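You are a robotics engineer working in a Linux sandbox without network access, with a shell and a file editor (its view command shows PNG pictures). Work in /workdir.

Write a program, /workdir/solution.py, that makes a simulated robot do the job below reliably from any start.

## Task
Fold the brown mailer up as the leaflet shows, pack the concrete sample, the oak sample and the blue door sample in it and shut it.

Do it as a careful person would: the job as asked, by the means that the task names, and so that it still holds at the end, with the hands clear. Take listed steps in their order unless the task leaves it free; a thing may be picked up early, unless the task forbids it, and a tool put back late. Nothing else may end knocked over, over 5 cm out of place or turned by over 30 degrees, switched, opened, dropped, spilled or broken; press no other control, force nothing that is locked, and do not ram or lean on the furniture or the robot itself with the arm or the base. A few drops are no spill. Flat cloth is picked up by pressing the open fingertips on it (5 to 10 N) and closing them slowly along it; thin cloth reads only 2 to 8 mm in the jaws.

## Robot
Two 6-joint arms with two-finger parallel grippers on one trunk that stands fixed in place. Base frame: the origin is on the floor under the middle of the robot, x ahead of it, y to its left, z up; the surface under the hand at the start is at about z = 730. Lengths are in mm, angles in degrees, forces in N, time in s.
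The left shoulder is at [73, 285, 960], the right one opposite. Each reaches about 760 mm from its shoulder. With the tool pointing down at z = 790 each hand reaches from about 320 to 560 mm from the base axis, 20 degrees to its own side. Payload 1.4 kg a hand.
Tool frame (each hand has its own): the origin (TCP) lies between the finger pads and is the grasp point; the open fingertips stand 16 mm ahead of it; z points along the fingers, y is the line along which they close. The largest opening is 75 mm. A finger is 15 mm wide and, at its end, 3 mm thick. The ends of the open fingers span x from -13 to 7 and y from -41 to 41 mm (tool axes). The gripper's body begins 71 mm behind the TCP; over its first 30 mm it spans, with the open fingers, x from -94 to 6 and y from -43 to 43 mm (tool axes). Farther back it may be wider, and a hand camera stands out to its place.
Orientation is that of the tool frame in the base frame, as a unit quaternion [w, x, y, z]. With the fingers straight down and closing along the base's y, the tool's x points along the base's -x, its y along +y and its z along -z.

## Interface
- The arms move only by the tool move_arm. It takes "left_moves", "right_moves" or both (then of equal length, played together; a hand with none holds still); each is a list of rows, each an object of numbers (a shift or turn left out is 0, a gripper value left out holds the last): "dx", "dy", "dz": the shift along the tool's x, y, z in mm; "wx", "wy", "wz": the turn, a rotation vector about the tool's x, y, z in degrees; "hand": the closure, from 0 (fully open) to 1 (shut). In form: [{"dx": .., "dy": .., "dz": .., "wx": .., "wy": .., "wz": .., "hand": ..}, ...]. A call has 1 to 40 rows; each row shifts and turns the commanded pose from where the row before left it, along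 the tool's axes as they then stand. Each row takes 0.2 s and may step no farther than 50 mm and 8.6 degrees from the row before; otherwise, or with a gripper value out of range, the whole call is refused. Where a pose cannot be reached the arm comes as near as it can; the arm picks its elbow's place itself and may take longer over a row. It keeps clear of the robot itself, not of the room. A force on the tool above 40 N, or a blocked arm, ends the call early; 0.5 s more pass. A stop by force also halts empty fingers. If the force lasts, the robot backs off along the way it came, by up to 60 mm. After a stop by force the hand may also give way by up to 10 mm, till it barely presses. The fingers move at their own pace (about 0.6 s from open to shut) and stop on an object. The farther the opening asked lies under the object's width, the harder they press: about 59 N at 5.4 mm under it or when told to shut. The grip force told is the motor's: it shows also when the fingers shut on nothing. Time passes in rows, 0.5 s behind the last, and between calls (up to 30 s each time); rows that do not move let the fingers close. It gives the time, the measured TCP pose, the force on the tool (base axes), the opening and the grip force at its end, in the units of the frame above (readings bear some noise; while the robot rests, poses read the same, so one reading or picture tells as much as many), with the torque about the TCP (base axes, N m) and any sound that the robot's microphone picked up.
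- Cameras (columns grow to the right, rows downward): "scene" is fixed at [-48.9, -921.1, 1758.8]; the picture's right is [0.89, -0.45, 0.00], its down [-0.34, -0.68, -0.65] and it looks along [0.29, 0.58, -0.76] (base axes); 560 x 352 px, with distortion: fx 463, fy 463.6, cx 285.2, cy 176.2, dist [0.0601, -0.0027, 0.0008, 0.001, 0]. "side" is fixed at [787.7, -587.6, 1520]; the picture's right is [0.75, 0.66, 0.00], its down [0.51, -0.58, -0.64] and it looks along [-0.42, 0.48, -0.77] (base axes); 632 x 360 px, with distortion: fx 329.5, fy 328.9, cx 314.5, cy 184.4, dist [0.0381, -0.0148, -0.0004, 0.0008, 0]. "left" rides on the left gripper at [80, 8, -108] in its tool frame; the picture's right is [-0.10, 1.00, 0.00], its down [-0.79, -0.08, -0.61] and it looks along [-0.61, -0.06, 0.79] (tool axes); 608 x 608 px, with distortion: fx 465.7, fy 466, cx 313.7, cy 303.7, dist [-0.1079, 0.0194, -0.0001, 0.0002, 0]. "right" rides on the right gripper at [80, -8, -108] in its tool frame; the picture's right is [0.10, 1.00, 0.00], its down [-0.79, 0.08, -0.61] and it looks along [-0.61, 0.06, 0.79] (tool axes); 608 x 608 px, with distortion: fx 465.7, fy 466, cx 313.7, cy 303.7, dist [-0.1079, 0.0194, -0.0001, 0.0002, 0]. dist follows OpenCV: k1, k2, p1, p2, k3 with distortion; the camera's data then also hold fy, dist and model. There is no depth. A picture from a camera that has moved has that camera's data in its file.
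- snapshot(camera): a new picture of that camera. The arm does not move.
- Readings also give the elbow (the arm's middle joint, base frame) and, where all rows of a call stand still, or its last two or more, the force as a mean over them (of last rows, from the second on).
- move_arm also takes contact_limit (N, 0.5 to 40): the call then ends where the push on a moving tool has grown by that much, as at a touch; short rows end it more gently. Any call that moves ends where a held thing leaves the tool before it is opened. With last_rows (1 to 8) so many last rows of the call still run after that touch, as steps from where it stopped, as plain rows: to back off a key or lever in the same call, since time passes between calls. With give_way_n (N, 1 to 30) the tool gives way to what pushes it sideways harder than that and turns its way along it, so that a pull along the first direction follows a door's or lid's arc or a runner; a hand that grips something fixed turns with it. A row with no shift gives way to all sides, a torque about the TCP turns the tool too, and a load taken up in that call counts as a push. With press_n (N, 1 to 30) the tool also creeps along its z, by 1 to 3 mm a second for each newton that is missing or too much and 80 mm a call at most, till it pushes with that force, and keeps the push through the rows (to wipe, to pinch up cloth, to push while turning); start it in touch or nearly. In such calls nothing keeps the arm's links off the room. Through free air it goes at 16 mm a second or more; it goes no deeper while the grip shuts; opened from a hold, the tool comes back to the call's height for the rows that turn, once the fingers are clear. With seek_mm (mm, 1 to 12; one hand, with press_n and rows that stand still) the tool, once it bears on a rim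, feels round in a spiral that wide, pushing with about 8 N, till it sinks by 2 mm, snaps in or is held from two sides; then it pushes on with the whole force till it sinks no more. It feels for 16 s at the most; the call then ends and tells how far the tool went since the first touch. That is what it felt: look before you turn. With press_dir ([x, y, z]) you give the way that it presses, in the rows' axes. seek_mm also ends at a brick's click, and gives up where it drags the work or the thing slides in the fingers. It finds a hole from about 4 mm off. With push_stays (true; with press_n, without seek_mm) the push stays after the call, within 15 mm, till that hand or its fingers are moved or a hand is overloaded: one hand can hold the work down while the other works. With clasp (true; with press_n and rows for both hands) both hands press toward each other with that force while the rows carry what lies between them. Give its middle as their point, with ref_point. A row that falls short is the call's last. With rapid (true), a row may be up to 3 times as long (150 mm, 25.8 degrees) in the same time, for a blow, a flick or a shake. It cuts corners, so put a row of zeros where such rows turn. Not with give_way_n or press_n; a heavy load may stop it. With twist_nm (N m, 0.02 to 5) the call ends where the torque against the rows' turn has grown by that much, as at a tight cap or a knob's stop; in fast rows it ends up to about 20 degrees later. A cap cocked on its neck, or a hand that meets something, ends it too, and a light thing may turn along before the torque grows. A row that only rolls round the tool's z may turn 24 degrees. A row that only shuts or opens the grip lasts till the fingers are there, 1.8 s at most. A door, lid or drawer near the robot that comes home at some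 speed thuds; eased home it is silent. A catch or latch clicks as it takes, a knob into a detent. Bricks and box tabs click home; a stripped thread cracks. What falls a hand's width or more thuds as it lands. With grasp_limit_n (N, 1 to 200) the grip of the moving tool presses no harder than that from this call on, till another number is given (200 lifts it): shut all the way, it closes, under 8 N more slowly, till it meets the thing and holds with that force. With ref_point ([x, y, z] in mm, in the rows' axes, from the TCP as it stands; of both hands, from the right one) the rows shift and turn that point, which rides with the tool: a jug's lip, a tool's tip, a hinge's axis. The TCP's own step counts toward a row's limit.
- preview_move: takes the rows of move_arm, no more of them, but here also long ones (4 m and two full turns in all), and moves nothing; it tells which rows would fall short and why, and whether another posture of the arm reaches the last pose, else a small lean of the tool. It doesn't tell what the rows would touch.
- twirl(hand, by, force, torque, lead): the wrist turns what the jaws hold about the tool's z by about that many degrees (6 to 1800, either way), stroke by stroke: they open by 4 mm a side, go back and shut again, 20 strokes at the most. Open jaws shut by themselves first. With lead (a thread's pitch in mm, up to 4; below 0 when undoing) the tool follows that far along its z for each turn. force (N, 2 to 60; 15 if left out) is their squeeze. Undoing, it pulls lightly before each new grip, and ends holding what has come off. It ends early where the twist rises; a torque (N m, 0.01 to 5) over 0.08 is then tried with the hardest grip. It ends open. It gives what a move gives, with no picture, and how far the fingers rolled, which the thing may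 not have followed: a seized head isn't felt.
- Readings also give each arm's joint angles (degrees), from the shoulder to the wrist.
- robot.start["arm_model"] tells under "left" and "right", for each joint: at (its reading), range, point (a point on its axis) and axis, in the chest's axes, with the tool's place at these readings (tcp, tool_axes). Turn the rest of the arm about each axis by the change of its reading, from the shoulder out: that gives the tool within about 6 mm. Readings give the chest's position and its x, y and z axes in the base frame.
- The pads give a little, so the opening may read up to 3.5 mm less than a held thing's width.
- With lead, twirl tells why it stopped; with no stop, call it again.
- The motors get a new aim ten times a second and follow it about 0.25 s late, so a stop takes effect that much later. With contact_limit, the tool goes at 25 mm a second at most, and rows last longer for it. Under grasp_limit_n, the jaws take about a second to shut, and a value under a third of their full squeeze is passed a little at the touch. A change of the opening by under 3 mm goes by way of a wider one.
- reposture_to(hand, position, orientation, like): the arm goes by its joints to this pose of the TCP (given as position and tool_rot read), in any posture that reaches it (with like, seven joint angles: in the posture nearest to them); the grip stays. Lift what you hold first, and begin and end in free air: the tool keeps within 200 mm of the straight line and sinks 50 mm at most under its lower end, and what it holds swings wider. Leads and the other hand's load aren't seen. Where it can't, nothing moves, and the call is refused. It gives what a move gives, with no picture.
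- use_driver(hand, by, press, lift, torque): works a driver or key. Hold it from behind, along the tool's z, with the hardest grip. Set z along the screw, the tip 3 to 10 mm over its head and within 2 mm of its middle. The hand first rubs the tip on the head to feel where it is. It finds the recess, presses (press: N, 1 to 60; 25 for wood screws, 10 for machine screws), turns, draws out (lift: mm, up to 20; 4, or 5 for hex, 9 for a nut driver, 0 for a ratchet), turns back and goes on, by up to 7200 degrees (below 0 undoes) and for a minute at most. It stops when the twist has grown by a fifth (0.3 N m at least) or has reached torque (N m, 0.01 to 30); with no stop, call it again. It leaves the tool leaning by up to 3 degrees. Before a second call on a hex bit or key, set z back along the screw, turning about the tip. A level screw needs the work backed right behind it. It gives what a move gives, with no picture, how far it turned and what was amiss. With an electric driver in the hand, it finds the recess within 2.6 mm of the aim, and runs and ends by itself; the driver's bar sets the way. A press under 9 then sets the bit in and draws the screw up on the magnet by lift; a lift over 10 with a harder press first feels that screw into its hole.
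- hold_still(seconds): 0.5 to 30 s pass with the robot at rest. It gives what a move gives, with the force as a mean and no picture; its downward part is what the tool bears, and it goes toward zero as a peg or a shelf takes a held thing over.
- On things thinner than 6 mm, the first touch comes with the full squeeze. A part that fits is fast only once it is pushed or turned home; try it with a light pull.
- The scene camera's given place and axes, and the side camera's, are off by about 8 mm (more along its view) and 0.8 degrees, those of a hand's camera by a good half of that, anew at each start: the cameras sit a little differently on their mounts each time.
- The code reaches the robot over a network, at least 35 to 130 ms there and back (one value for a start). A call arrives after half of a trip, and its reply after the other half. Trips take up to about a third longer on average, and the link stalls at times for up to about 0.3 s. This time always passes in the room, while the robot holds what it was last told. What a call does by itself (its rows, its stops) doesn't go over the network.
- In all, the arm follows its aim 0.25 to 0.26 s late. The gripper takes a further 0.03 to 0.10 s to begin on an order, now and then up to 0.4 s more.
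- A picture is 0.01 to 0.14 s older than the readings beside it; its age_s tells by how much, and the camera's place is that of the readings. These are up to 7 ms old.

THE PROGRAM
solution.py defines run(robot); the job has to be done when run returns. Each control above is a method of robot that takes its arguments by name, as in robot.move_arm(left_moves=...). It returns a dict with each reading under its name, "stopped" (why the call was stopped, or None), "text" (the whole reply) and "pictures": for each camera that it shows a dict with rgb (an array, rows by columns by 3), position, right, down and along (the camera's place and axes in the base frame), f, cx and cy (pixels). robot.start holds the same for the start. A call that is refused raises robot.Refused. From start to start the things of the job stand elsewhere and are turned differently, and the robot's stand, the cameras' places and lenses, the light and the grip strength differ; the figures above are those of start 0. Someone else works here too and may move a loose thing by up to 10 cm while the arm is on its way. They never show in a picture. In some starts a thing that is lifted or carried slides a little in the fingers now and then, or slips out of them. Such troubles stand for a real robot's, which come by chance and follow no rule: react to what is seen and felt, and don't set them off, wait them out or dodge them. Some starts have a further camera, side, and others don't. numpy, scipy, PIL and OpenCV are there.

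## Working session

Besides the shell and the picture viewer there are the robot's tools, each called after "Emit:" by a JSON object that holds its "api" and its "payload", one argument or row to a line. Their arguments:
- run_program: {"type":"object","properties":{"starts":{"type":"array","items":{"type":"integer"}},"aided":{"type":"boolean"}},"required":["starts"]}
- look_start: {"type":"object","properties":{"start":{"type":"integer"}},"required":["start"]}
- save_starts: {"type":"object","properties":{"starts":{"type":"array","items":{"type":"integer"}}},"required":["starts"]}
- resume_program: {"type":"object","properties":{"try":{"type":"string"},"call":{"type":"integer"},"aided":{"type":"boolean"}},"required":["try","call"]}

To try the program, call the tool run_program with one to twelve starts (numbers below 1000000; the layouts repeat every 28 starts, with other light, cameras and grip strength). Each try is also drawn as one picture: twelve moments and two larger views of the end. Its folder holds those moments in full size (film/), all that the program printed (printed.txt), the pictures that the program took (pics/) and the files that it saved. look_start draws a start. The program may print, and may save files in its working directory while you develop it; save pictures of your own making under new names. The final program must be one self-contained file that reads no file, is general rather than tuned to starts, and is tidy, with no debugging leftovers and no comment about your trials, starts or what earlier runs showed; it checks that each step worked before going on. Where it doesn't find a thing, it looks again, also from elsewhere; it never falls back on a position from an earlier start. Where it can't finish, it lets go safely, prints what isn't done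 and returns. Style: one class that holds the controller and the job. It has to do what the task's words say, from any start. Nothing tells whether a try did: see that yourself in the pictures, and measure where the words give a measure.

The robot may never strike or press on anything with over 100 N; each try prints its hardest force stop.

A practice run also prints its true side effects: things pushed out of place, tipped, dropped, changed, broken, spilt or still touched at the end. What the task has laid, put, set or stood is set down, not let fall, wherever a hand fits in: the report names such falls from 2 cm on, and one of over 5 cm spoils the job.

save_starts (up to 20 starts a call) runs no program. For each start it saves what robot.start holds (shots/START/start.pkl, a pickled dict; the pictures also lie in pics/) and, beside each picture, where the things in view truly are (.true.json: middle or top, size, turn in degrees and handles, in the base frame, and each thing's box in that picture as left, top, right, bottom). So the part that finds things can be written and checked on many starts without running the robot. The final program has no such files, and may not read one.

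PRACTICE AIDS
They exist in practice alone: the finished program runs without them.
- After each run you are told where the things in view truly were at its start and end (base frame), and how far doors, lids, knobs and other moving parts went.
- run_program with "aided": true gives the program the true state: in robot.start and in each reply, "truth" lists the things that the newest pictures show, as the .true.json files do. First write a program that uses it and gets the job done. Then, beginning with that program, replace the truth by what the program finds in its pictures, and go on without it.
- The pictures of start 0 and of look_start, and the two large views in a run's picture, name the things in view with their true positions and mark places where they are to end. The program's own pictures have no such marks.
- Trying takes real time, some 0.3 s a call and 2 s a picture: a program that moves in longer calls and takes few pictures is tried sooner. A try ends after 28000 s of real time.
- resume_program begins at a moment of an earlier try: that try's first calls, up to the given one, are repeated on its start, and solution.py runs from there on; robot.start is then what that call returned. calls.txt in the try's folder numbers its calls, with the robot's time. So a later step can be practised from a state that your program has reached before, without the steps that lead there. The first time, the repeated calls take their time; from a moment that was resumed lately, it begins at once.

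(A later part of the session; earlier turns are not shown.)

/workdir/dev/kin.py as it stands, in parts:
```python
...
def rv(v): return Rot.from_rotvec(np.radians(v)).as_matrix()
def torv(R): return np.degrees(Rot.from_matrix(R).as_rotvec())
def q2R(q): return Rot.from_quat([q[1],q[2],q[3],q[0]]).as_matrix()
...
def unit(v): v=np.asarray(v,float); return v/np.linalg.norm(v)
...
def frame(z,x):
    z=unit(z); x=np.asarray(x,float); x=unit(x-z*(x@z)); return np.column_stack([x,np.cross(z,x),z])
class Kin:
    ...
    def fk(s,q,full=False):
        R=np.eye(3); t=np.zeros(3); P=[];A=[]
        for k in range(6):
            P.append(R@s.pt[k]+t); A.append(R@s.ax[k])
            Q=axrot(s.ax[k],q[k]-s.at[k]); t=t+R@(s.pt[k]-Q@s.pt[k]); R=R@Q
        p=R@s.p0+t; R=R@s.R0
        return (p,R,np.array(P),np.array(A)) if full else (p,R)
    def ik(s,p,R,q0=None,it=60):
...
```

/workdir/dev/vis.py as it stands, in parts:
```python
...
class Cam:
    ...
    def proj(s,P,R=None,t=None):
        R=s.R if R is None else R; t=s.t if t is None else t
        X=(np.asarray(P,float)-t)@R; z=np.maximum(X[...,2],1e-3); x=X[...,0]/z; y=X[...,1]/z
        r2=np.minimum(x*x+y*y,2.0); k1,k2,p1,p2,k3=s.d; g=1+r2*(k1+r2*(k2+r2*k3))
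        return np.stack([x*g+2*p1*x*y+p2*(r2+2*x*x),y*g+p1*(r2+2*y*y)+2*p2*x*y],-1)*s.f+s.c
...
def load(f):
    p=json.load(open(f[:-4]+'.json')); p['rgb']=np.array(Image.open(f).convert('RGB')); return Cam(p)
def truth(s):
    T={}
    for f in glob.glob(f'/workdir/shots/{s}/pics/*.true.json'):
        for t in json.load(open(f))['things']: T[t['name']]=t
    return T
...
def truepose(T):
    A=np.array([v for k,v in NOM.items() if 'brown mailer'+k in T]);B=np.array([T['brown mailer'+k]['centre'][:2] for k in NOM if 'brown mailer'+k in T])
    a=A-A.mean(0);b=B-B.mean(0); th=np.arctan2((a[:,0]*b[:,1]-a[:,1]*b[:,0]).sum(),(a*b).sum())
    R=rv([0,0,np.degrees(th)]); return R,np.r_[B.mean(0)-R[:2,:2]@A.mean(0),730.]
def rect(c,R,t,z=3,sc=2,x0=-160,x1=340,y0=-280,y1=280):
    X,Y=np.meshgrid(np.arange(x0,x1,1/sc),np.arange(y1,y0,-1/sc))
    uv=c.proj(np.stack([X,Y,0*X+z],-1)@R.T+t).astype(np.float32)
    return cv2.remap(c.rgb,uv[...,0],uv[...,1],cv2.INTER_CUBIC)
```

View /tmp/a.png

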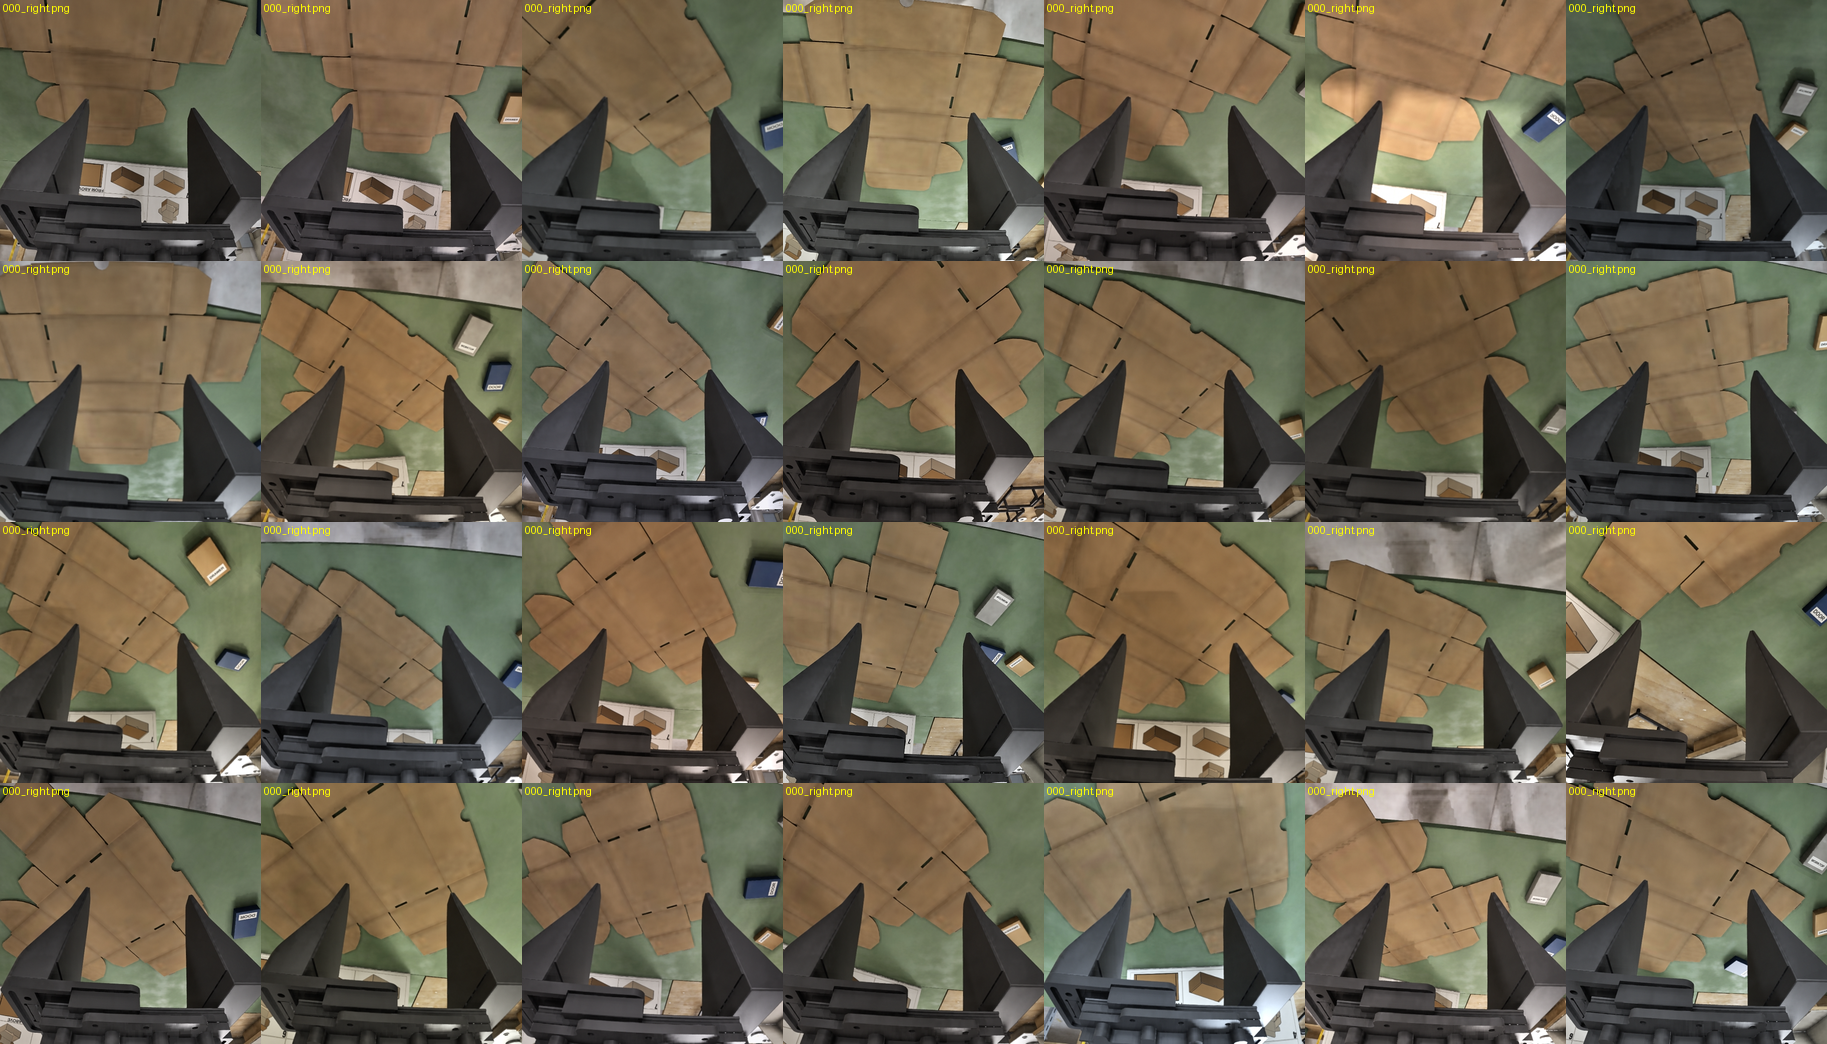

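View /tmp/b.png

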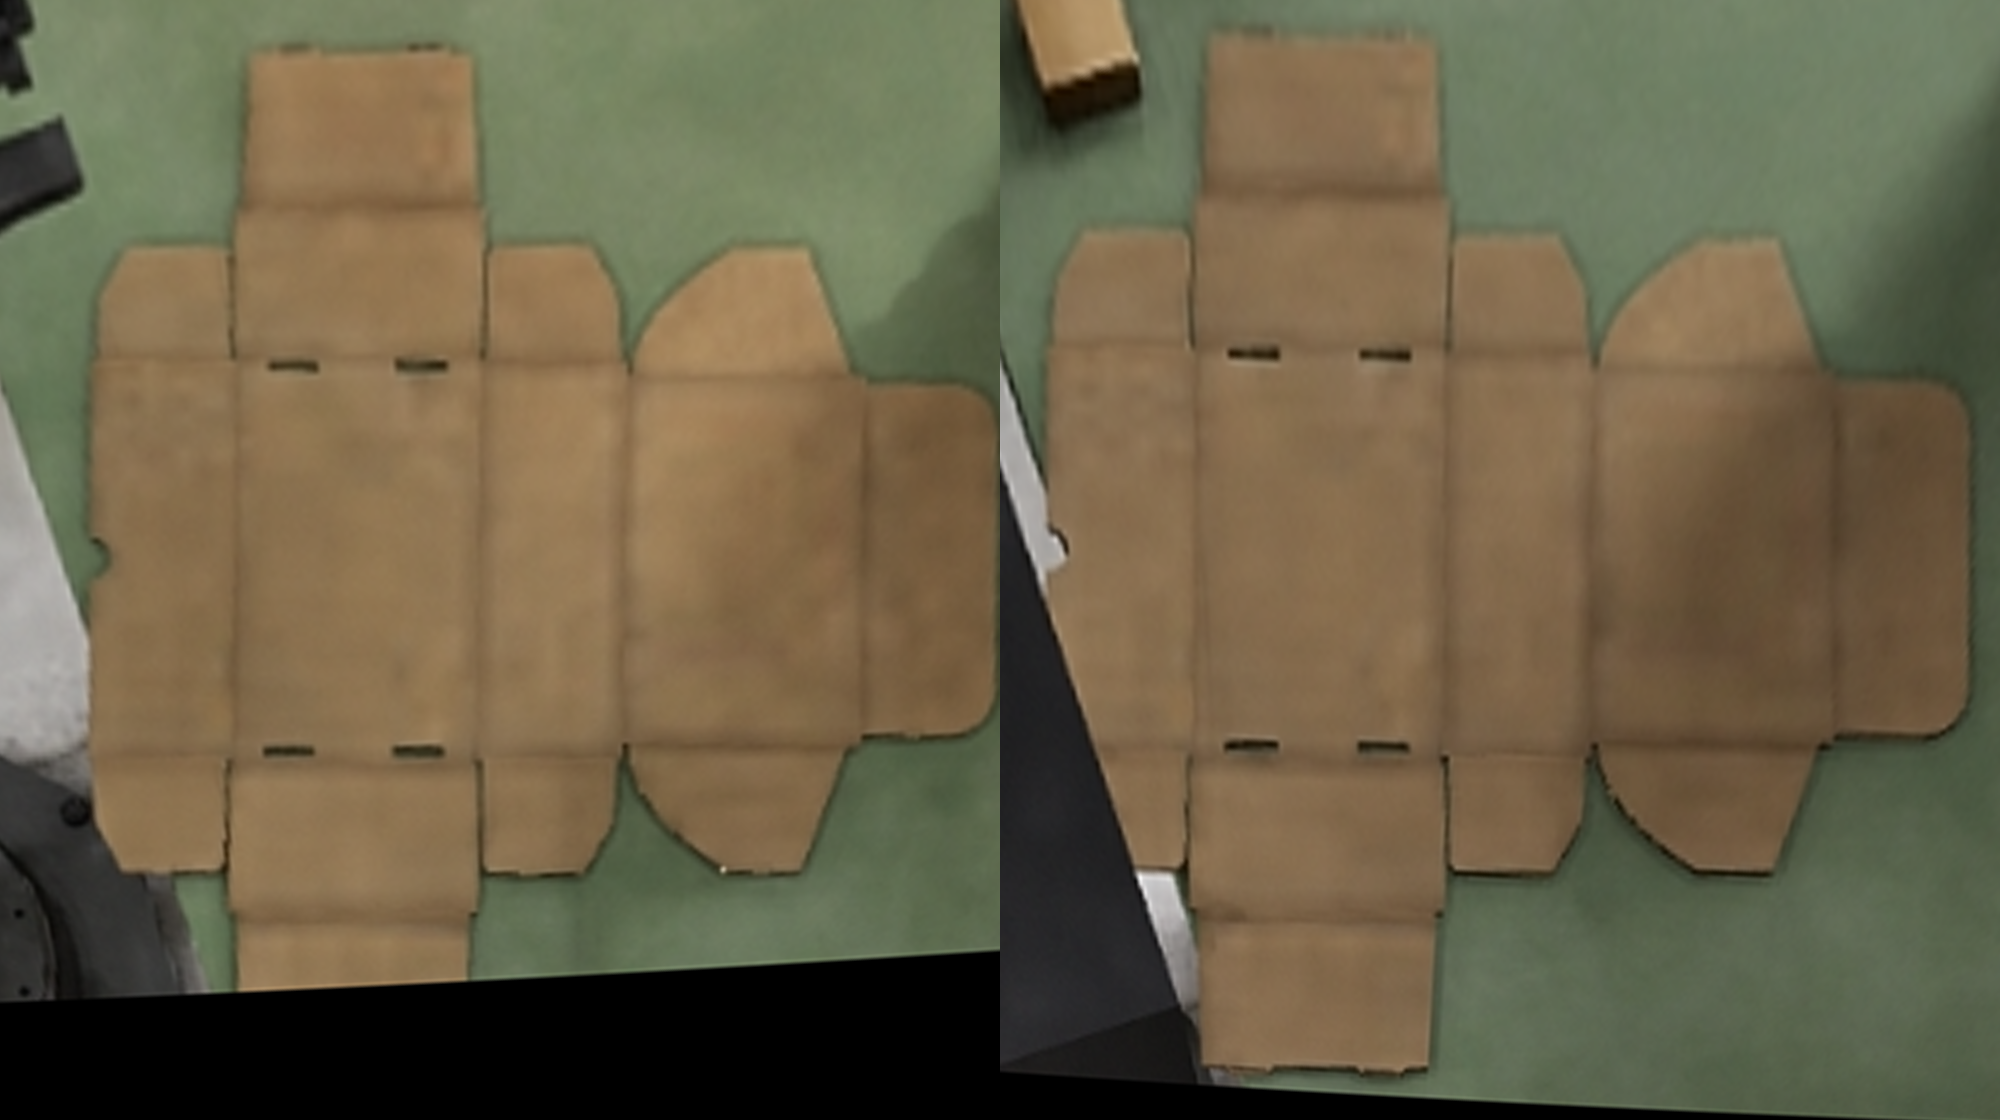

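```bash
cd /workdir/dev; cat > flat.py <<'E'
from vis import *
from scipy.ndimage import map_coordinates, gaussian_filter
HALF=[(-124.8,0),(-127.5,6.7),(-134.3,9.5),(-134.3,100),(-131,100),(-129,131),(-117,156),(-65,156),(-63,100),(-61.5,100),(-61.5,176.4),(-58.5,176.4),(-55.5,253),
 (55.5,253),(58.5,176.4),(61.5,176.4),(61.5,100),(63,100),(65,156),(117,156),(129,131),(131,100),(134.3,100),(134.3,92.6),(136.5,93),(143,112),(155,130),(170,145),(188,156),(223.5,156),(245.5,92.6),(254.2,92.6),(254.2,88.5),(297,88.5),(308,85.5),(316.5,77),(319.5,66),(319.5,0)]
SLOT=[(20,94),(20,99),(45,99),(45,94)]
def samples(half=None,step=4):
    half=np.array(HALF if half is None else half,float); P=[];N=[]
    def seg(a,b):
        L=np.linalg.norm(b-a)
        if L<9: return
        d=(b-a)/L; n=np.array([-d[1],d[0]])
        if abs(abs(a[0])-63)<3 and abs(abs(b[0])-63)<3 and min(a[1],b[1])<105:
            if max(a[1],b[1])<170: return
            a,b=((np.array([a[0],160]),b) if a[1]<b[1] else (a,np.array([b[0],160]))); L=np.linalg.norm(b-a)
        for u in np.linspace(2.5,L-2.5,max(int(L/step),1)):
            p=a+d*u
            if p[1]>250 and 18<abs(p[0])<47: continue
            for sg in (1,-1): P.append(p*[1,sg]); N.append(n*[1,sg])
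    for a,b in zip(half[:-1],half[1:]): seg(a,b)
    return np.array(P),np.array(N)
def brown(rgb):
    f=rgb.astype(np.float32); return (f[...,0]-f[...,1])/(f[...,0]+f[...,1]+30)
def fit(c,R,t,half=None,ranges=(40,25,14,8,5,3,3),z=3):
    P,N=samples(half); W=np.c_[P,0*P[:,0]+z]@R.T+t; Nw=np.c_[N,0*N[:,0]]@R.T
    B=gaussian_filter(brown(c.rgb),0.7); V=c.rgb.astype(np.float32).sum(2); Rd=gaussian_filter(c.rgb[...,0].astype(np.float32)-0.75*c.rgb[...,1],0.6)
    R0,t0=c.R.copy(),c.t.copy(); x=np.zeros(6)
    pose=lambda x:(rv(x[:3])@R0,t0+x[3:])
    for rg in ranges:
        uv=c.proj(W,*pose(x)); n=c.proj(W+Nw,*pose(x))-uv
        tt=c.proj(W+np.cross(Nw,[0,0,1]),*pose(x))-uv; m=np.c_[-tt[:,1],tt[:,0]]; m/=np.linalg.norm(m,axis=1)[:,None]; m*=np.sign((m*n).sum(1))[:,None]
        o=np.arange(-rg-4,rg+4.01,0.5); S=uv[:,None]+m[:,None]*o[None,:,None]
        b=map_coordinates(B,[S[...,1],S[...,0]],order=1,cval=np.nan); r=map_coordinates(Rd,[S[...,1],S[...,0]],order=1,cval=np.nan)
        g=r[:,6:-10]-r[:,10:-6]; ok=(b[:,:-16]>0.04)&(b[:,16:]<0.0)
        g=np.where(ok&np.isfinite(g),g,0); k=np.argmax(g*np.exp(-0.5*(o[8:-8]/rg)**2),1); i=np.arange(len(k)); good=(g[i,k]>5)&(k>0)&(k<g.shape[1]-1)
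        k=np.clip(k,1,g.shape[1]-2); den=g[i,k-1]-2*g[i,k]+g[i,k+1]
        d=o[8:-8][k]+0.5*np.clip(0.5*(g[i,k-1]-g[i,k+1])/np.minimum(den,-1e-6),-.5,.5); tg=uv+m*d[:,None]
        for _ in range(5):
            f=lambda x:((c.proj(W[good],*pose(x))-tg[good])*m[good]).sum(1)
            e=f(x); J=np.column_stack([(f(x+np.eye(6)[j]*.01)-e)/.01 for j in range(6)])
            w=1/(1+(e/max(rg/5,.5))**2); Pr=np.diag([1/4**2]*3+[1/20**2]*3)*max(rg/5,.5)**2*4
            x-=np.linalg.solve(J.T@(J*w[:,None])+Pr,J.T@(w*e)+Pr@x)
    c.R,c.t=pose(x); e=f(x)
    return x,int((np.abs(e)<1).sum()),np.median(np.abs(e)) if len(e) else 9
if __name__=='__main__':
    acc=0;cnt=0
    for s in range(28):
        R,t=truepose(truth(s)); c=load(f'../shots/{s}/pics/000_right.png'); x,n,md=fit(c,R,t)
        print(s,np.round(x,1),n,round(md,2))
        if n<120 or md>0.6: continue
        im=rect(c,R,t,sc=4,y0=-280.125,y1=279.875).astype(float)
        f=im.sum(2); m=(np.abs(im[...,0]-im[...,2])+np.abs(im[...,1]-im[...,2]))<0.1*f/3+3
        m=cv2.dilate(cv2.erode(m.astype(np.uint8),np.ones((25,25))),np.ones((41,41)))==0
        acc=acc+im*m[...,None]; cnt=cnt+m
    im=((acc+acc[::-1])/np.maximum(cnt+cnt[::-1],1)[...,None]).astype(np.uint8)[:1160].copy()
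    im=np.clip(im*1.4,0,255).astype(np.uint8)
    for p in HALF: cv2.circle(im,(int(round((p[0]+160)*4)),int(round((279.875-p[1])*4))),2,(255,0,255),-1)
    Image.fromarray(im).save('/tmp/a.png')
E
python3 flat.py
```

```text
0 [  2.   -6.2   0.2 -10.5  -4.4  -9.1] 212 0.28
1 [-1.4 -4.5  4.4 -9.4 -8.3 -4.9] 189 0.34
2 [-1.9 -0.4  2.8  6.1 -5.2 -5. ] 129 0.25
3 [-1.  -0.1  1.2 -1.2 -5.2  0.3] 216 0.24
4 [-0.7 -1.2 -2.3 -1.5  5.   1.9] 199 0.38
5 [-2.2 -2.5  0.7 -3.   9.6 -7. ] 167 0.33
6 [ 0.4 -2.3 -1.8 -2.8  7.9 -9. ] 284 0.31
7 [-0.9  2.6  2.3  8.1 -4.3 -1.5] 179 0.31
8 [ 0.  -0.4  0.2 -1.   1.1 -2.9] 277 0.27
9 [-0.5 -2.4  0.3 -4.4  0.3  2.5] 319 0.34
10 [ 1.   0.7 -1.  -1.2  3.7  7.8] 211 0.43
11 [-2.2 -2.9  2.3 -2.9  5.2 -4.8] 229 0.34
12 [ 0.9  1.1  0.6  1.4 -0.9 -1.6] 173 0.25
13 [ 0.4 -1.6  1.1 -1.4 -0.1 -5.4] 313 0.38
14 [ 1.2 -0.9 -1.8 -5.8  7.  -1.4] 233 0.33
15 [-1.8  2.9 -3.  15.6  1.5  3.2] 240 0.35
16 [ -0.4  -3.3   0.3 -11.3   4.   -2.6] 237 0.27
17 [ 1.3 -2.2  1.6 -2.4  1.7 -6. ] 231 0.42
18 [ -1.7  -1.3   2.1  -2.9   0.  -12.5] 228 0.41
19 [ 2.1  0.4  0.2 -8.7 -0.6  4.1] 212 0.33
20 [ 0.7 -1.8  0.3  2.6  3.1 -8. ] 104 0.25
21 [-1.1  0.8  1.9  2.5 -7.7  5. ] 233 0.36
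22 [-1.3  0.4  3.8  2.3 -6.5  2.2] 169 0.3
23 [-0.7  1.1  0.9  5.   3.9 -1.8] 239 0.27
24 [-2.2 -2.2  1.8 -1.9  4.  -4.6] 140 0.32
25 [ 0.2  1.1 -1.2 -7.9  3.2 12.3] 196 0.29
26 [-1.5 -2.4 -0.5 -1.6  3.5 -2.4] 224 0.32
27 [ 1.7 -2.8  2.4 -6.2  3.  -3.8] 212 0.44
```

View /tmp/a.png

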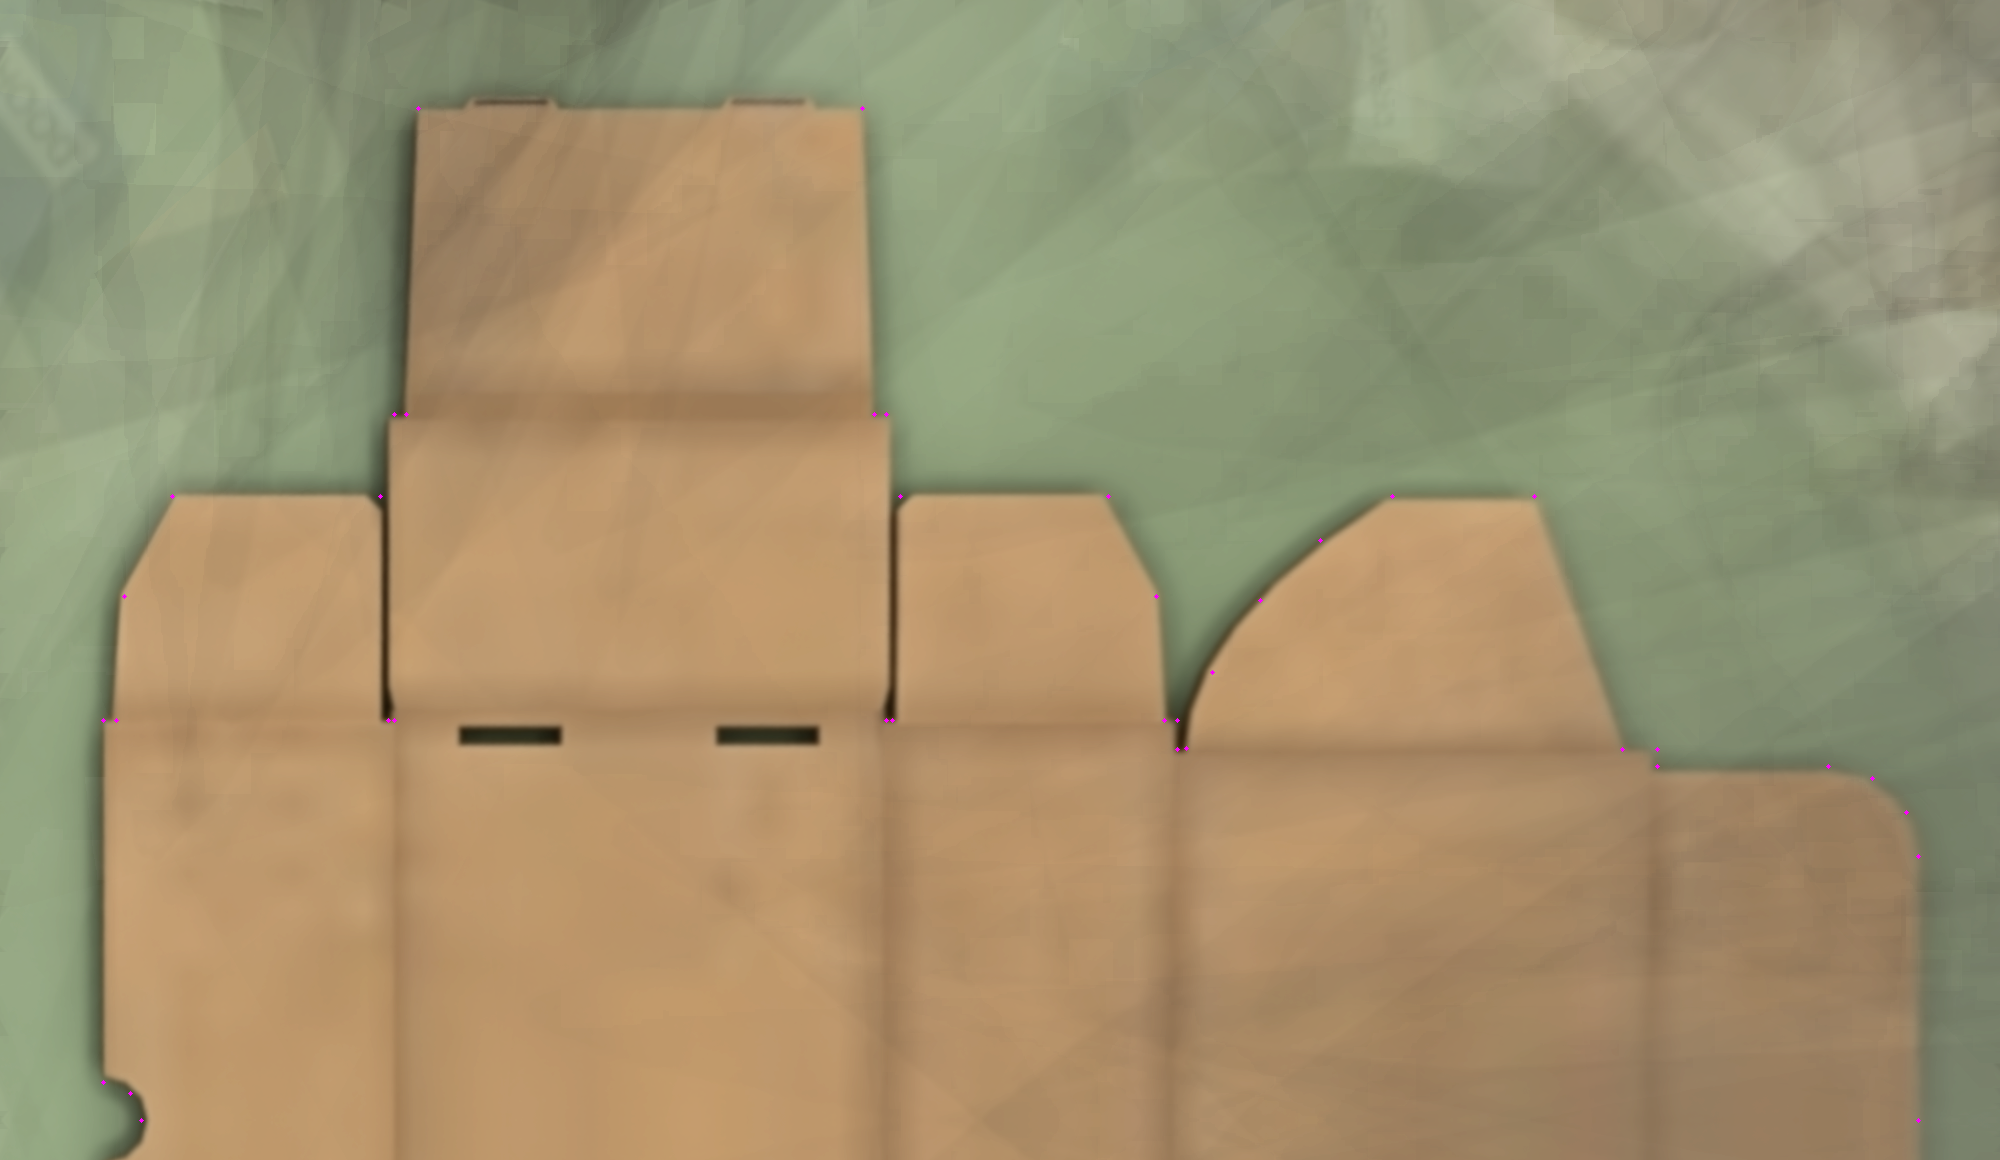

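```bash
cd /workdir/dev; python3 - <<'E'
import re
s=open('flat.py').read()
a=s.index('HALF=');b=s.index('SLOT=')
s=s[:a]+'''HALF=[(-123.3,0),(-126.5,7.8),(-134.2,11),(-134.2,100),(-131.8,100),(-129.8,131.9),(-116.8,156.4),(-68.2,156.4),(-64.5,152.4),(-64.5,100),(-62.6,100),(-62.6,175.6),(-58.6,175.6),(-55.7,252.9),
 (55.7,252.9),(58.6,175.6),(62.6,175.6),(62.6,100),(64.5,100),(64.5,152.4),(68.2,156.4),(116.8,156.4),(129.8,131.9),(131.8,100),(134.3,100),(134.3,92.5),(136.5,92.5),(137,100.4),(148.8,122.9),(165,139.9),(186.5,155.4),(224.3,155.4),(246,92.5),(253.5,92.5),(253.5,87.2),(296,87.2),(308,84),(316.5,75.5),(319.7,64),(319.7,0)]
'''+s[b:]
open('flat.py','w').write(s)
E
cat > base.py <<'E'
import time,pickle
class Dev:
    def __init__(s,robot):
        s.robot=robot; st=robot.start; s.r=dict(st); s.log=[]
        s.K={h:Kin(st['arm_model'][h],np.array(st['chest position'])) for h in ('left','right')} if 'arm_model' in st else None
        s.cmd={h:(np.array(st[h+'_position']),q2R(st[h+'_tool_rot'])) for h in ('left','right')}
    def q(s,h): return np.array(s.r[h+'_joint angles'])[Kin.IDX]
    def pose(s,h): return np.array(s.r[h+'_position']),q2R(s.r[h+'_tool_rot'])
    def rows(s,h,way,hand=None,step=30,turn=7):
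        rows=[]; pp,RR=s.cmd[h]
        for p,R in way:
            p=np.array(p,float); p0,R0=pp,RR
            w=torv(R0.T@R); n=int(max(np.linalg.norm(p-p0)/step,np.linalg.norm(w)/turn))+1
            for i in range(1,n+1):
                pn=p0+(p-p0)*i/n; Rn=R0@rv(w*i/n); d=RR.T@(pn-pp); a=torv(RR.T@Rn)
                r={k:float(v) for k,v in zip(('dx','dy','dz','wx','wy','wz'),np.r_[d,a])}
                if hand is not None: r['hand']=hand
                rows.append(r); pp,RR=pn,Rn
        s.cmd[h]=(pp,RR); return rows
    def call(s,h,rows,**kw):
        for i in range(0,len(rows),40):
            r=s.robot.move_arm(**{h+'_moves':rows[i:i+40]},**kw); s.r.update(r)
        p,R=s.cmd[h]
        print('--',h,np.round(p,1),'err',np.round(np.array(r[h+'_position'])-p,1),np.round(torv(q2R(r[h+'_tool_rot'])@R.T),1),r['stopped'],r[h+'_contact_force'],r[h+'_grip_width'],r['time'],r.get('sound',''))
        return r
    def go(s,h,p,R=None,hand=None,step=30,turn=7,**kw):
        return s.call(h,s.rows(h,[(p,s.cmd[h][1] if R is None else R)],hand,step,turn),**kw)
    def snap(s,c,tag=''):
        r=s.robot.snapshot(camera=c); s.r.update({k:v for k,v in r.items() if k=='truth'})
        s.log.append(dict(cam=c,tag=tag,pic=r['pictures'][c],r={k:v for k,v in s.r.items() if k not in('pictures','text')},cmd=dict(s.cmd)))
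        return r['pictures'][c]
    def save(s): pickle.dump(s.log,open('log.pkl','wb'))
D=frame([0,0,-1],[-1,0,0])
E
cat > e2.py <<'E'
def run(robot):
    d=Dev(robot); rng=np.random.default_rng(1)
    c=np.array(robot.start['truth'][0]['centre'])
    d.go('left',[250,300,1030],D,hand=1); d.go('right',[250,-300,1030],D,hand=1)
    for i in range(4): d.call('right',[dict(dx=0)])
    for h,sg in (('right',-1),('left',1)):
        K=d.K[h]; n=0
        while n<22:
            p=np.array([rng.uniform(250,520),rng.uniform(-380,80) if h=='right' else rng.uniform(-200,150),rng.uniform(775,930)])
            az=np.degrees(np.arctan2(p[1]-sg*300,p[0]-60))
            R=rv([0,0,az])@rv([0,-rng.uniform(-10,45),0])@rv([rng.uniform(-30,30),0,0])@rv([0,0,rng.uniform(-90,90)])@D
            q,e1,e2=K.ik(p,R,d.q(h))
            if e1>.5 or e2>.5 or (q<K.rng[:,0]+8).any() or (q>K.rng[:,1]-8).any() or q[2]<20: continue
            cam=p+R@[80,0,-108]; v=R@unit([-.3,0,.95]); hit=cam+v*(733-cam[2])/v[2]
            if v[2]>-.5 or np.linalg.norm(hit[:2]-c[:2]-[60,0])>190 or cam[2]<900 or cam[0]<210: continue
            q0=d.q(h); way=[K.fk(q0+(q-q0)*u) for u in np.linspace(0,1,9)[1:]]
            if min(w[0][2] for w in way)<770: continue
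            d.call(h,d.rows(h,way,step=45,turn=8)+[dict(dx=0)]); d.snap(h); n+=1
        q=K.ik(np.array([250,sg*300,1030.]),D)[0]; q0=d.q(h)
        d.call(h,d.rows(h,[K.fk(q0+(q-q0)*u) for u in np.linspace(0,1,9)[1:]],step=45,turn=8))
    d.go('right',[420,-150,790],D)
    d.go('right',[420,-150,760],D)
    for z in (755,750,747,744,741,738,735,730,725,720):
        d.go('right',[420,-150,z],D); 
        if z in (755,744,735,720): d.snap('right','press')
    for i in range(3): d.call('right',[dict(dx=0)]*2)
    d.go('right',[420,-150,790],D)
    r=d.go('right',[420,-150,720],D,contact_limit=5); print(r['text'])
    for i in range(2): d.call('right',[dict(dx=0)]*2)
    d.call('right',[dict(dz=-30)])
    d.save()
E
cat kin.py base.py e2.py > ../solution.py
```

```text
(no output)
```

Emit:
{"api": "run_program", "payload": {
  "starts": [3,4],
  "aided": true
}}

```text
start 3: the program ran to its end; ended at 195 s after 120 calls; force stops 0; side effects: none; picture: runs/004_start3/film.png
truly, at the start (base frame, mm): brown mailer middle [388.0, -143.0, 731.0], turned -88.0 degrees; concrete sample middle [453.0, 296.0, 738.0], turned 178.0 degrees; brown mailer inside top [392.0, -142.0, 733.0], turned -88.0 degrees; oak sample middle [617.0, 293.0, 738.0], turned -176.0 degrees; blue door sample middle [530.0, 110.0, 738.0], turned -57.0 degrees; brown mailer front wall middle [290.0, -145.0, 731.0], turned to 0.0 degrees (shut 90.0, open 0.0); brown mailer left front ear middle [287.0, -18.0, 731.0], turned to -0.0 degrees (shut 90.0, open 0.0); brown mailer left outer wall middle [383.0, -3.0, 731.0], turned to 0.0 degrees (shut 90.0, open 0.0); brown mailer right front ear middle [295.0, -273.0, 731.0], turned to -0.0 degrees (shut 90.0,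 open 0.0); brown mailer left wall top middle [382.0, 37.0, 731.0], turned to 0.0 degrees (shut 90.0, open 0.0); brown mailer back wall middle [486.0, -140.0, 731.0], turned to -0.0 degrees (shut 90.0, open 0.0); brown mailer left inner wall middle [381.0, 77.0, 731.0], turned to 0.0 degrees (shut 90.0, open 0.0); brown mailer right outer wall middle [392.0, -282.0, 731.0], turned to -0.0 degrees (shut 90.0, open 0.0); brown mailer left back ear middle [480.0, -12.0, 731.0], turned to 0.0 degrees (shut 90.0, open 0.0); spout bush middle [350.0, 425.0, 747.0], turned -90.0 degrees; brown mailer right wall top middle [393.0, -322.0, 731.0], turned to 0.0 degrees (shut 90.0, open 0.0)
truly, at the end (base frame, mm): brown mailer middle [388.0, -143.0, 731.0], turned -88.0 degrees; concrete sample middle [453.0, 296.0, 738.0], turned 178.0 degrees; brown mailer inside top [392.0, -142.0, 733.0], turned -88.0 degrees; oak sample middle [617.0, 293.0, 738.0], turned -176.0 degrees; blue door sample middle [530.0, 110.0, 738.0], turned -57.0 degrees; brown mailer back wall middle [486.0, -140.0, 732.0], turned to 0.0 degrees (shut 90.0, open 0.0); brown mailer front wall middle [290.0, -145.0, 731.0], turned to -0.0 degrees (shut 90.0, open 0.0); brown mailer right back ear middle [488.0, -267.0, 732.0], turned to 0.0 degrees (shut 90.0, open 0.0); brown mailer right outer wall middle [392.0, -282.0, 732.0], turned to 0.0 degrees (shut 90.0, open 0.0); brown mailer left back ear middle [480.0, -12.0, 732.0], turned to 0.0 degrees (shut 90.0, open 0.0); brown mailer left outer wall middle [383.0, -3.0, 732.0], turned to 0.0 degrees (shut 90.0, open 0.0); brown mailer lid middle [582.0, -137.0, 732.0], turned to -0.0 degrees (shut 90.0, open 0.0); brown mailer right wall top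 middle [393.0, -322.0, 732.0], turned to -0.0 degrees (shut 90.0, open 0.0); brown mailer right front ear middle [295.0, -273.0, 732.0], turned to 0.0 degrees (shut 90.0, open 0.0); brown mailer left front ear middle [287.0, -18.0, 731.0], turned to 0.0 degrees (shut 90.0, open 0.0); brown mailer left wall top middle [382.0, 37.0, 732.0], turned to -0.0 degrees (shut 90.0, open 0.0)
truly, parts that move: brown mailer front wall turns from 90 (shut) to 0 (open) degrees: 0 at the start, 0 to 0 on the way, -0 at the end; brown mailer left front ear turns from 90 (shut) to 0 (open) degrees: -0 at the start, -0 to -0 on the way, 0 at the end; brown mailer left outer wall turns from 90 (shut) to 0 (open) degrees: 0 at the start, 0 to 0 on the way, 0 at the end; brown mailer right front ear turns from 90 (shut) to 0 (open) degrees: -0 at the start, -0 to -0 on the way, 0 at the end; brown mailer left wall top turns from 90 (shut) to 0 (open) degrees: 0 at the start, 0 to 0 on the way, -0 at the end; brown mailer back wall turns from 90 (shut) to 0 (open) degrees: -0 at the start, -0 to -0 on the way, 0 at the end; brown mailer left inner wall turns from 90 (shut) to 0 (open) degrees: 0 at the start, 0 to 0 on the way, 0 at the end; brown mailer right outer wall turns from 90 (shut) to 0 (open) degrees: -0 at the start, -0 to -0 on the way, 0 at the end
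0.2 180.0 
-- right [ 420. -150.  741.] err [-0.4 -0.5  6.5] [ 0.   0.5 -0. ] None [-1.1, 0.1, 11.3] 0.2 181.0 
-- right [ 420. -150.  738.] err [-0.7 -0.4  8.8] [-0.1  0.6 -0. ] None [-1.1, -0.7, 16.9] 0.2 181.8 
-- right [ 420. -150.  735.] err [-0.8 -0.4 11.4] [-0.1  0.7 -0. ] None [-0.2, -0.2, 19.2] 0.2 182.6 
-- right [ 420. -150.  730.] err [-2.4 -0.2 15. ] [-0.2  1.1  0.1] None [1.1, -0.5, 27.1] 0.2 183.6 
-- right [ 420. -150.  725.] err [-4.4 -0.9 17.6] [-0.3  1.7  0.1] None [2.9, -0.5, 29.6] 0.2 184.4 
-- right [ 420. -150.  720.] err [-5.6 -1.1 19.9] [-0.3  1.9  0.1] None [0.9, -1.2, 34.8] 0.2 185.2 
-- right [ 420. -150.  720.] err [-5.7 -1.1 19.9] [-0.3  1.9  0.1] None [0.9, -1.8, 35.2] 0.2 186.4 
-- right [ 420. -150.  720.] err [-5.7 -1.1 19.9] [-0.3  1.9  0.1] None [1.1, -0.6, 36.1] 0.2 187.4 
-- right [ 420. -150.  720.] err [-5.7 -1.1 19.9] [-0.3  1.9  0.1] None [0.8, -0.5, 34.8] 0.2 188.4 
-- right [ 420. -150.  790.] err [-1.   0.8 -1.1] [0.3 0.3 0.1] None [0.6, -0.1, -0.9] 0.2 189.7 
-- right [ 420. -150.  720.] err [-1.5  1.4 29.2] [0.5 0.3 0.1] stopped in row 3 (right hand): the force on the tool changed by as much as was asked; the commanded pose now lies on the row's line, as far along as the tool got [1.2, -0.4, 1.9] 0.2 192.4 
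time: 192.4
left_position: [248.4, 299.0, 1031.1]
left_tool_rot: [-0.001, 0.003, 1.0, 0.002]
left_contact_force: [-0.8, 0.7, -0.5]
left_ft_torque: [-0.01, -0.01, -0.01]
left_grip_width: 0.3
left_grasp_force: 44.7
left_joint angles: [0.5, -7.5, 0.0, 99.9, 87.7, 90.2, 0.2]
left_elbow: [45.6, 298.5, 1222.7]
right_position: [418.5, -148.6, 749.2]
right_tool_rot: [-0.003, -0.001, 1.0, 0.004]
right_contact_force: [1.2, -0.4, 1.9]
right_ft_torque: [0.0, -0.02, 0.01]
right_grip_width: 0.2
right_grasp_force: 44.6
right_joint angles: [20.4, 49.8, 0.0, 88.0, 42.4, 89.5, 20.4]
right_elbow: [270.8, -224.1, 1129.3]
right joints allow a turn about the tool's z of: [100.0, -140.0]
chest position: [-0.1, -0.1, 959.9]
chest axes: [[1.0, 0.0, 0.0], [0.0, 1.0, 0.0], [0.0, 0.0, 1.0]]
stopped in row 3 (right hand): the force on the tool changed by as much as was asked; the commanded pose now lies on the row's line, as far along as the tool got
-- right [ 420. -150.  720.] err [-1.4  1.3 29. ] [0.1 0.2 0.1] None [1.3, -0.5, 2.4] 0.2 193.4 
-- right [ 420. -150.  720.] err [-1.4  1.3 29.1] [0.1 0.2 0.1] None [0.7, 0.0, 2.1] 0.2 194.4 
-- right [ 420. -150.  720.] err [-0.3  1.7 57.5] [0.1 0.2 0.1] None [0.3, 0.4, -1.5] 0.2 195.3

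start 4: the program ran to its end; ended at 212 s after 120 calls; force stops 0; side effects: none; picture: runs/004_start4/film.png
truly, at the start (base frame, mm): brown mailer middle [307.0, -159.0, 731.0], turned -109.0 degrees; concrete sample middle [397.0, 180.0, 738.0], turned 155.0 degrees; brown mailer inside top [311.0, -161.0, 733.0], turned -109.0 degrees; oak sample middle [273.0, 120.0, 738.0], turned 178.0 degrees; blue door sample middle [256.0, 253.0, 738.0], turned -64.0 degrees; brown mailer left outer wall middle [352.0, -27.0, 731.0], turned to 0.0 degrees (shut 90.0, open 0.0); brown mailer front wall middle [214.0, -128.0, 731.0], turned to 0.0 degrees (shut 90.0, open 0.0); brown mailer left front ear middle [256.0, -7.0, 731.0], turned to -0.0 degrees (shut 90.0, open 0.0); brown mailer back wall middle [400.0, -191.0, 731.0], turned to -0.0 degrees (shut 90.0, open 0.0); brown mailer left wall top middle [365.0, 11.0, 731.0], turned to 0.0 degrees (shut 90.0, open 0.0); brown mailer left back ear middle [439.0, -70.0, 731.0], turned to 0.0 degrees (shut 90.0, open 0.0); brown mailer left inner wall middle [377.0, 48.0, 731.0], turned to 0.0 degrees (shut 90.0, open 0.0); brown mailer right outer wall middle [262.0, -292.0, 731.0], turned to -0.0 degrees (shut 90.0, open 0.0); brown mailer right front ear middle [174.0, -249.0, 731.0], turned to -0.0 degrees (shut 90.0, open 0.0); brown mailer right back ear middle [357.0, -311.0, 731.0], turned to 0.0 degrees (shut 90.0, open 0.0); brown mailer lid middle [491.0, -222.0, 731.0], turned to -0.0 degrees (shut 90.0, open 0.0)
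truly, at the end (base frame, mm): brown mailer middle [307.0, -159.0, 732.0], turned -109.0 degrees; concrete sample middle [397.0, 180.0, 738.0], turned 155.0 degrees; brown mailer inside top [310.0, -161.0, 733.0], turned -109.0 degrees; oak sample middle [273.0, 120.0, 738.0], turned 178.0 degrees; blue door sample middle [256.0, 253.0, 738.0], turned -64.0 degrees; brown mailer back wall middle [400.0, -191.0, 731.0], turned to -0.0 degrees (shut 90.0, open 0.0); brown mailer left back ear middle [439.0, -70.0, 732.0], turned to 0.1 degrees (shut 90.0, open 0.0); brown mailer lid middle [491.0, -222.0, 732.0], turned to 0.0 degrees (shut 90.0, open 0.0); brown mailer left lid wing middle [529.0, -109.0, 732.0], turned to 0.2 degrees (shut 90.0, open 0.0); brown mailer left outer wall middle [352.0, -27.0, 732.0], turned to 0.0 degrees (shut 90.0, open 0.0); brown mailer left wall top middle [365.0, 11.0, 732.0], turned to -0.0 degrees (shut 90.0, open 0.0); brown mailer right back ear middle [357.0, -311.0, 732.0], turned to 0.1 degrees (shut 90.0, open 0.0); brown mailer tuck flap middle [579.0, -252.0, 732.0], turned to -0.0 degrees (shut 90.0, open 0.0); brown mailer right lid wing middle [452.0, -335.0, 732.0], turned to 0.1 degrees (shut 90.0, open 0.0); brown mailer left inner wall middle [377.0, 48.0, 732.0], turned to -0.0 degrees (shut 90.0, open 0.0); brown mailer front wall middle [214.0, -128.0, 732.0], turned to -0.0 degrees (shut 90.0, open 0.0)
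truly, parts that move: brown mailer left outer wall turns from 90 (shut) to 0 (open) degrees: 0 at the start, 0 to 0 on the way, 0 at the end; brown mailer front wall turns from 90 (shut) to 0 (open) degrees: 0 at the start, 0 to 0 on the way, -0 at the end; brown mailer left front ear turns from 90 (shut) to 0 (open) degrees: -0 at the start, -0 to -0 on the way, -0 at the end; brown mailer back wall turns from 90 (shut) to 0 (open) degrees: -0 at the start, -0 to -0 on the way, -0 at the end; brown mailer left wall top turns from 90 (shut) to 0 (open) degrees: 0 at the start, 0 to 0 on the way, -0 at the end; brown mailer left back ear turns from 90 (shut) to 0 (open) degrees: 0 at the start, 0 to 0.1 on the way, 0.1 at the end; brown mailer left inner wall turns from 90 (shut) to 0 (open) degrees: 0 at the start, 0 to 0 on the way, -0 at the end; brown mailer right outer wall turns from 90 (shut) to 0 (open) degrees: -0 at the start, -0 to -0 on the way, -0 at the end
 -1.3, 8.7] 0.2 196.0 
-- right [ 420. -150.  741.] err [0.5 0.2 6.6] [-0.1  0.3  0.2] None [-0.2, -0.3, 12.7] 0.2 197.0 
-- right [ 420. -150.  738.] err [0.3 0.1 9. ] [-0.1  0.3  0.2] None [0.6, -0.7, 17.1] 0.2 197.9 
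-- right [ 420. -150.  735.] err [-0.2  0.1 11.5] [0.  0.7 0.3] None [1.2, -1.9, 23.1] 0.2 198.7 
-- right [ 420. -150.  730.] err [-2.4 -0.3 14.7] [-0.2  1.4  0.3] None [1.5, -1.0, 28.1] 0.2 199.7 
-- right [ 420. -150.  725.] err [-4.  -1.2 16.6] [-0.3  1.9  0.3] None [2.6, -0.8, 31.5] 0.2 200.6 
-- right [ 420. -150.  720.] err [-4.6 -1.4 19.9] [-0.3  2.2  0.3] None [0.7, -1.5, 37.7] 0.2 201.4 
-- right [ 420. -150.  720.] err [-4.7 -1.4 20. ] [-0.3  2.2  0.3] None [1.7, -2.2, 37.5] 0.2 202.6 
-- right [ 420. -150.  720.] err [-4.7 -1.4 20. ] [-0.3  2.2  0.3] None [1.6, -1.5, 37.2] 0.2 203.6 
-- right [ 420. -150.  720.] err [-4.7 -1.4 20. ] [-0.3  2.2  0.3] None [1.4, -1.4, 37.0] 0.2 204.7 
-- right [ 420. -150.  790.] err [ 0.6  1.1 -1.8] [0.3 0.3 0.2] None [0.4, -0.3, -1.5] 0.2 205.9 
-- right [ 420. -150.  720.] err [ 1.2  1.6 29.2] [0.3 0.3 0.2] stopped in row 3 (right hand): the force on the tool changed by as much as was asked; the commanded pose now lies on the row's line, as far along as the tool got [-1.1, 0.6, -0.3] 0.2 208.6 
time: 208.6
left_position: [250.6, 299.1, 1030.5]
left_tool_rot: [0.0, 0.001, 1.0, -0.001]
left_contact_force: [0.4, -0.5, 0.2]
left_ft_torque: [-0.04, 0.02, -0.01]
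left_grip_width: 0.2
left_grasp_force: 43.2
left_joint angles: [0.2, -7.2, 0.0, 99.7, 87.4, 89.9, 0.0]
left_elbow: [49.4, 300.2, 1220.2]
right_position: [421.2, -148.4, 749.2]
right_tool_rot: [-0.003, -0.002, 1.0, 0.003]
right_contact_force: [-1.1, 0.6, -0.3]
right_ft_torque: [0.02, 0.03, 0.0]
right_grip_width: 0.2
right_grasp_force: 43.3
right_joint angles: [20.4, 50.4, 0.0, 86.9, 43.0, 89.6, 20.1]
right_elbow: [268.3, -223.5, 1128.8]
right joints allow a turn about the tool's z of: [100.0, -140.0]
chest position: [0.1, 0.0, 960.0]
chest axes: [[1.0, 0.0, 0.0], [0.0, 1.0, 0.0], [0.0, 0.0, 1.0]]
stopped in row 3 (right hand): the force on the tool changed by as much as was asked; the commanded pose now lies on the row's line, as far along as the tool got
-- right [ 420. -150.  720.] err [ 1.2  1.6 29.2] [0.3 0.3 0.2] None [-0.1, -0.3, 1.6] 0.2 209.7 
-- right [ 420. -150.  720.] err [ 1.2  1.6 29.2] [0.3 0.3 0.2] None [-1.0, -0.2, 0.0] 0.2 210.7 
-- right [ 420. -150.  720.] err [ 1.2  1.5 57.8] [0.3 0.3 0.2] None [0.7, 0.4, -1.5] 0.2 211.6
```

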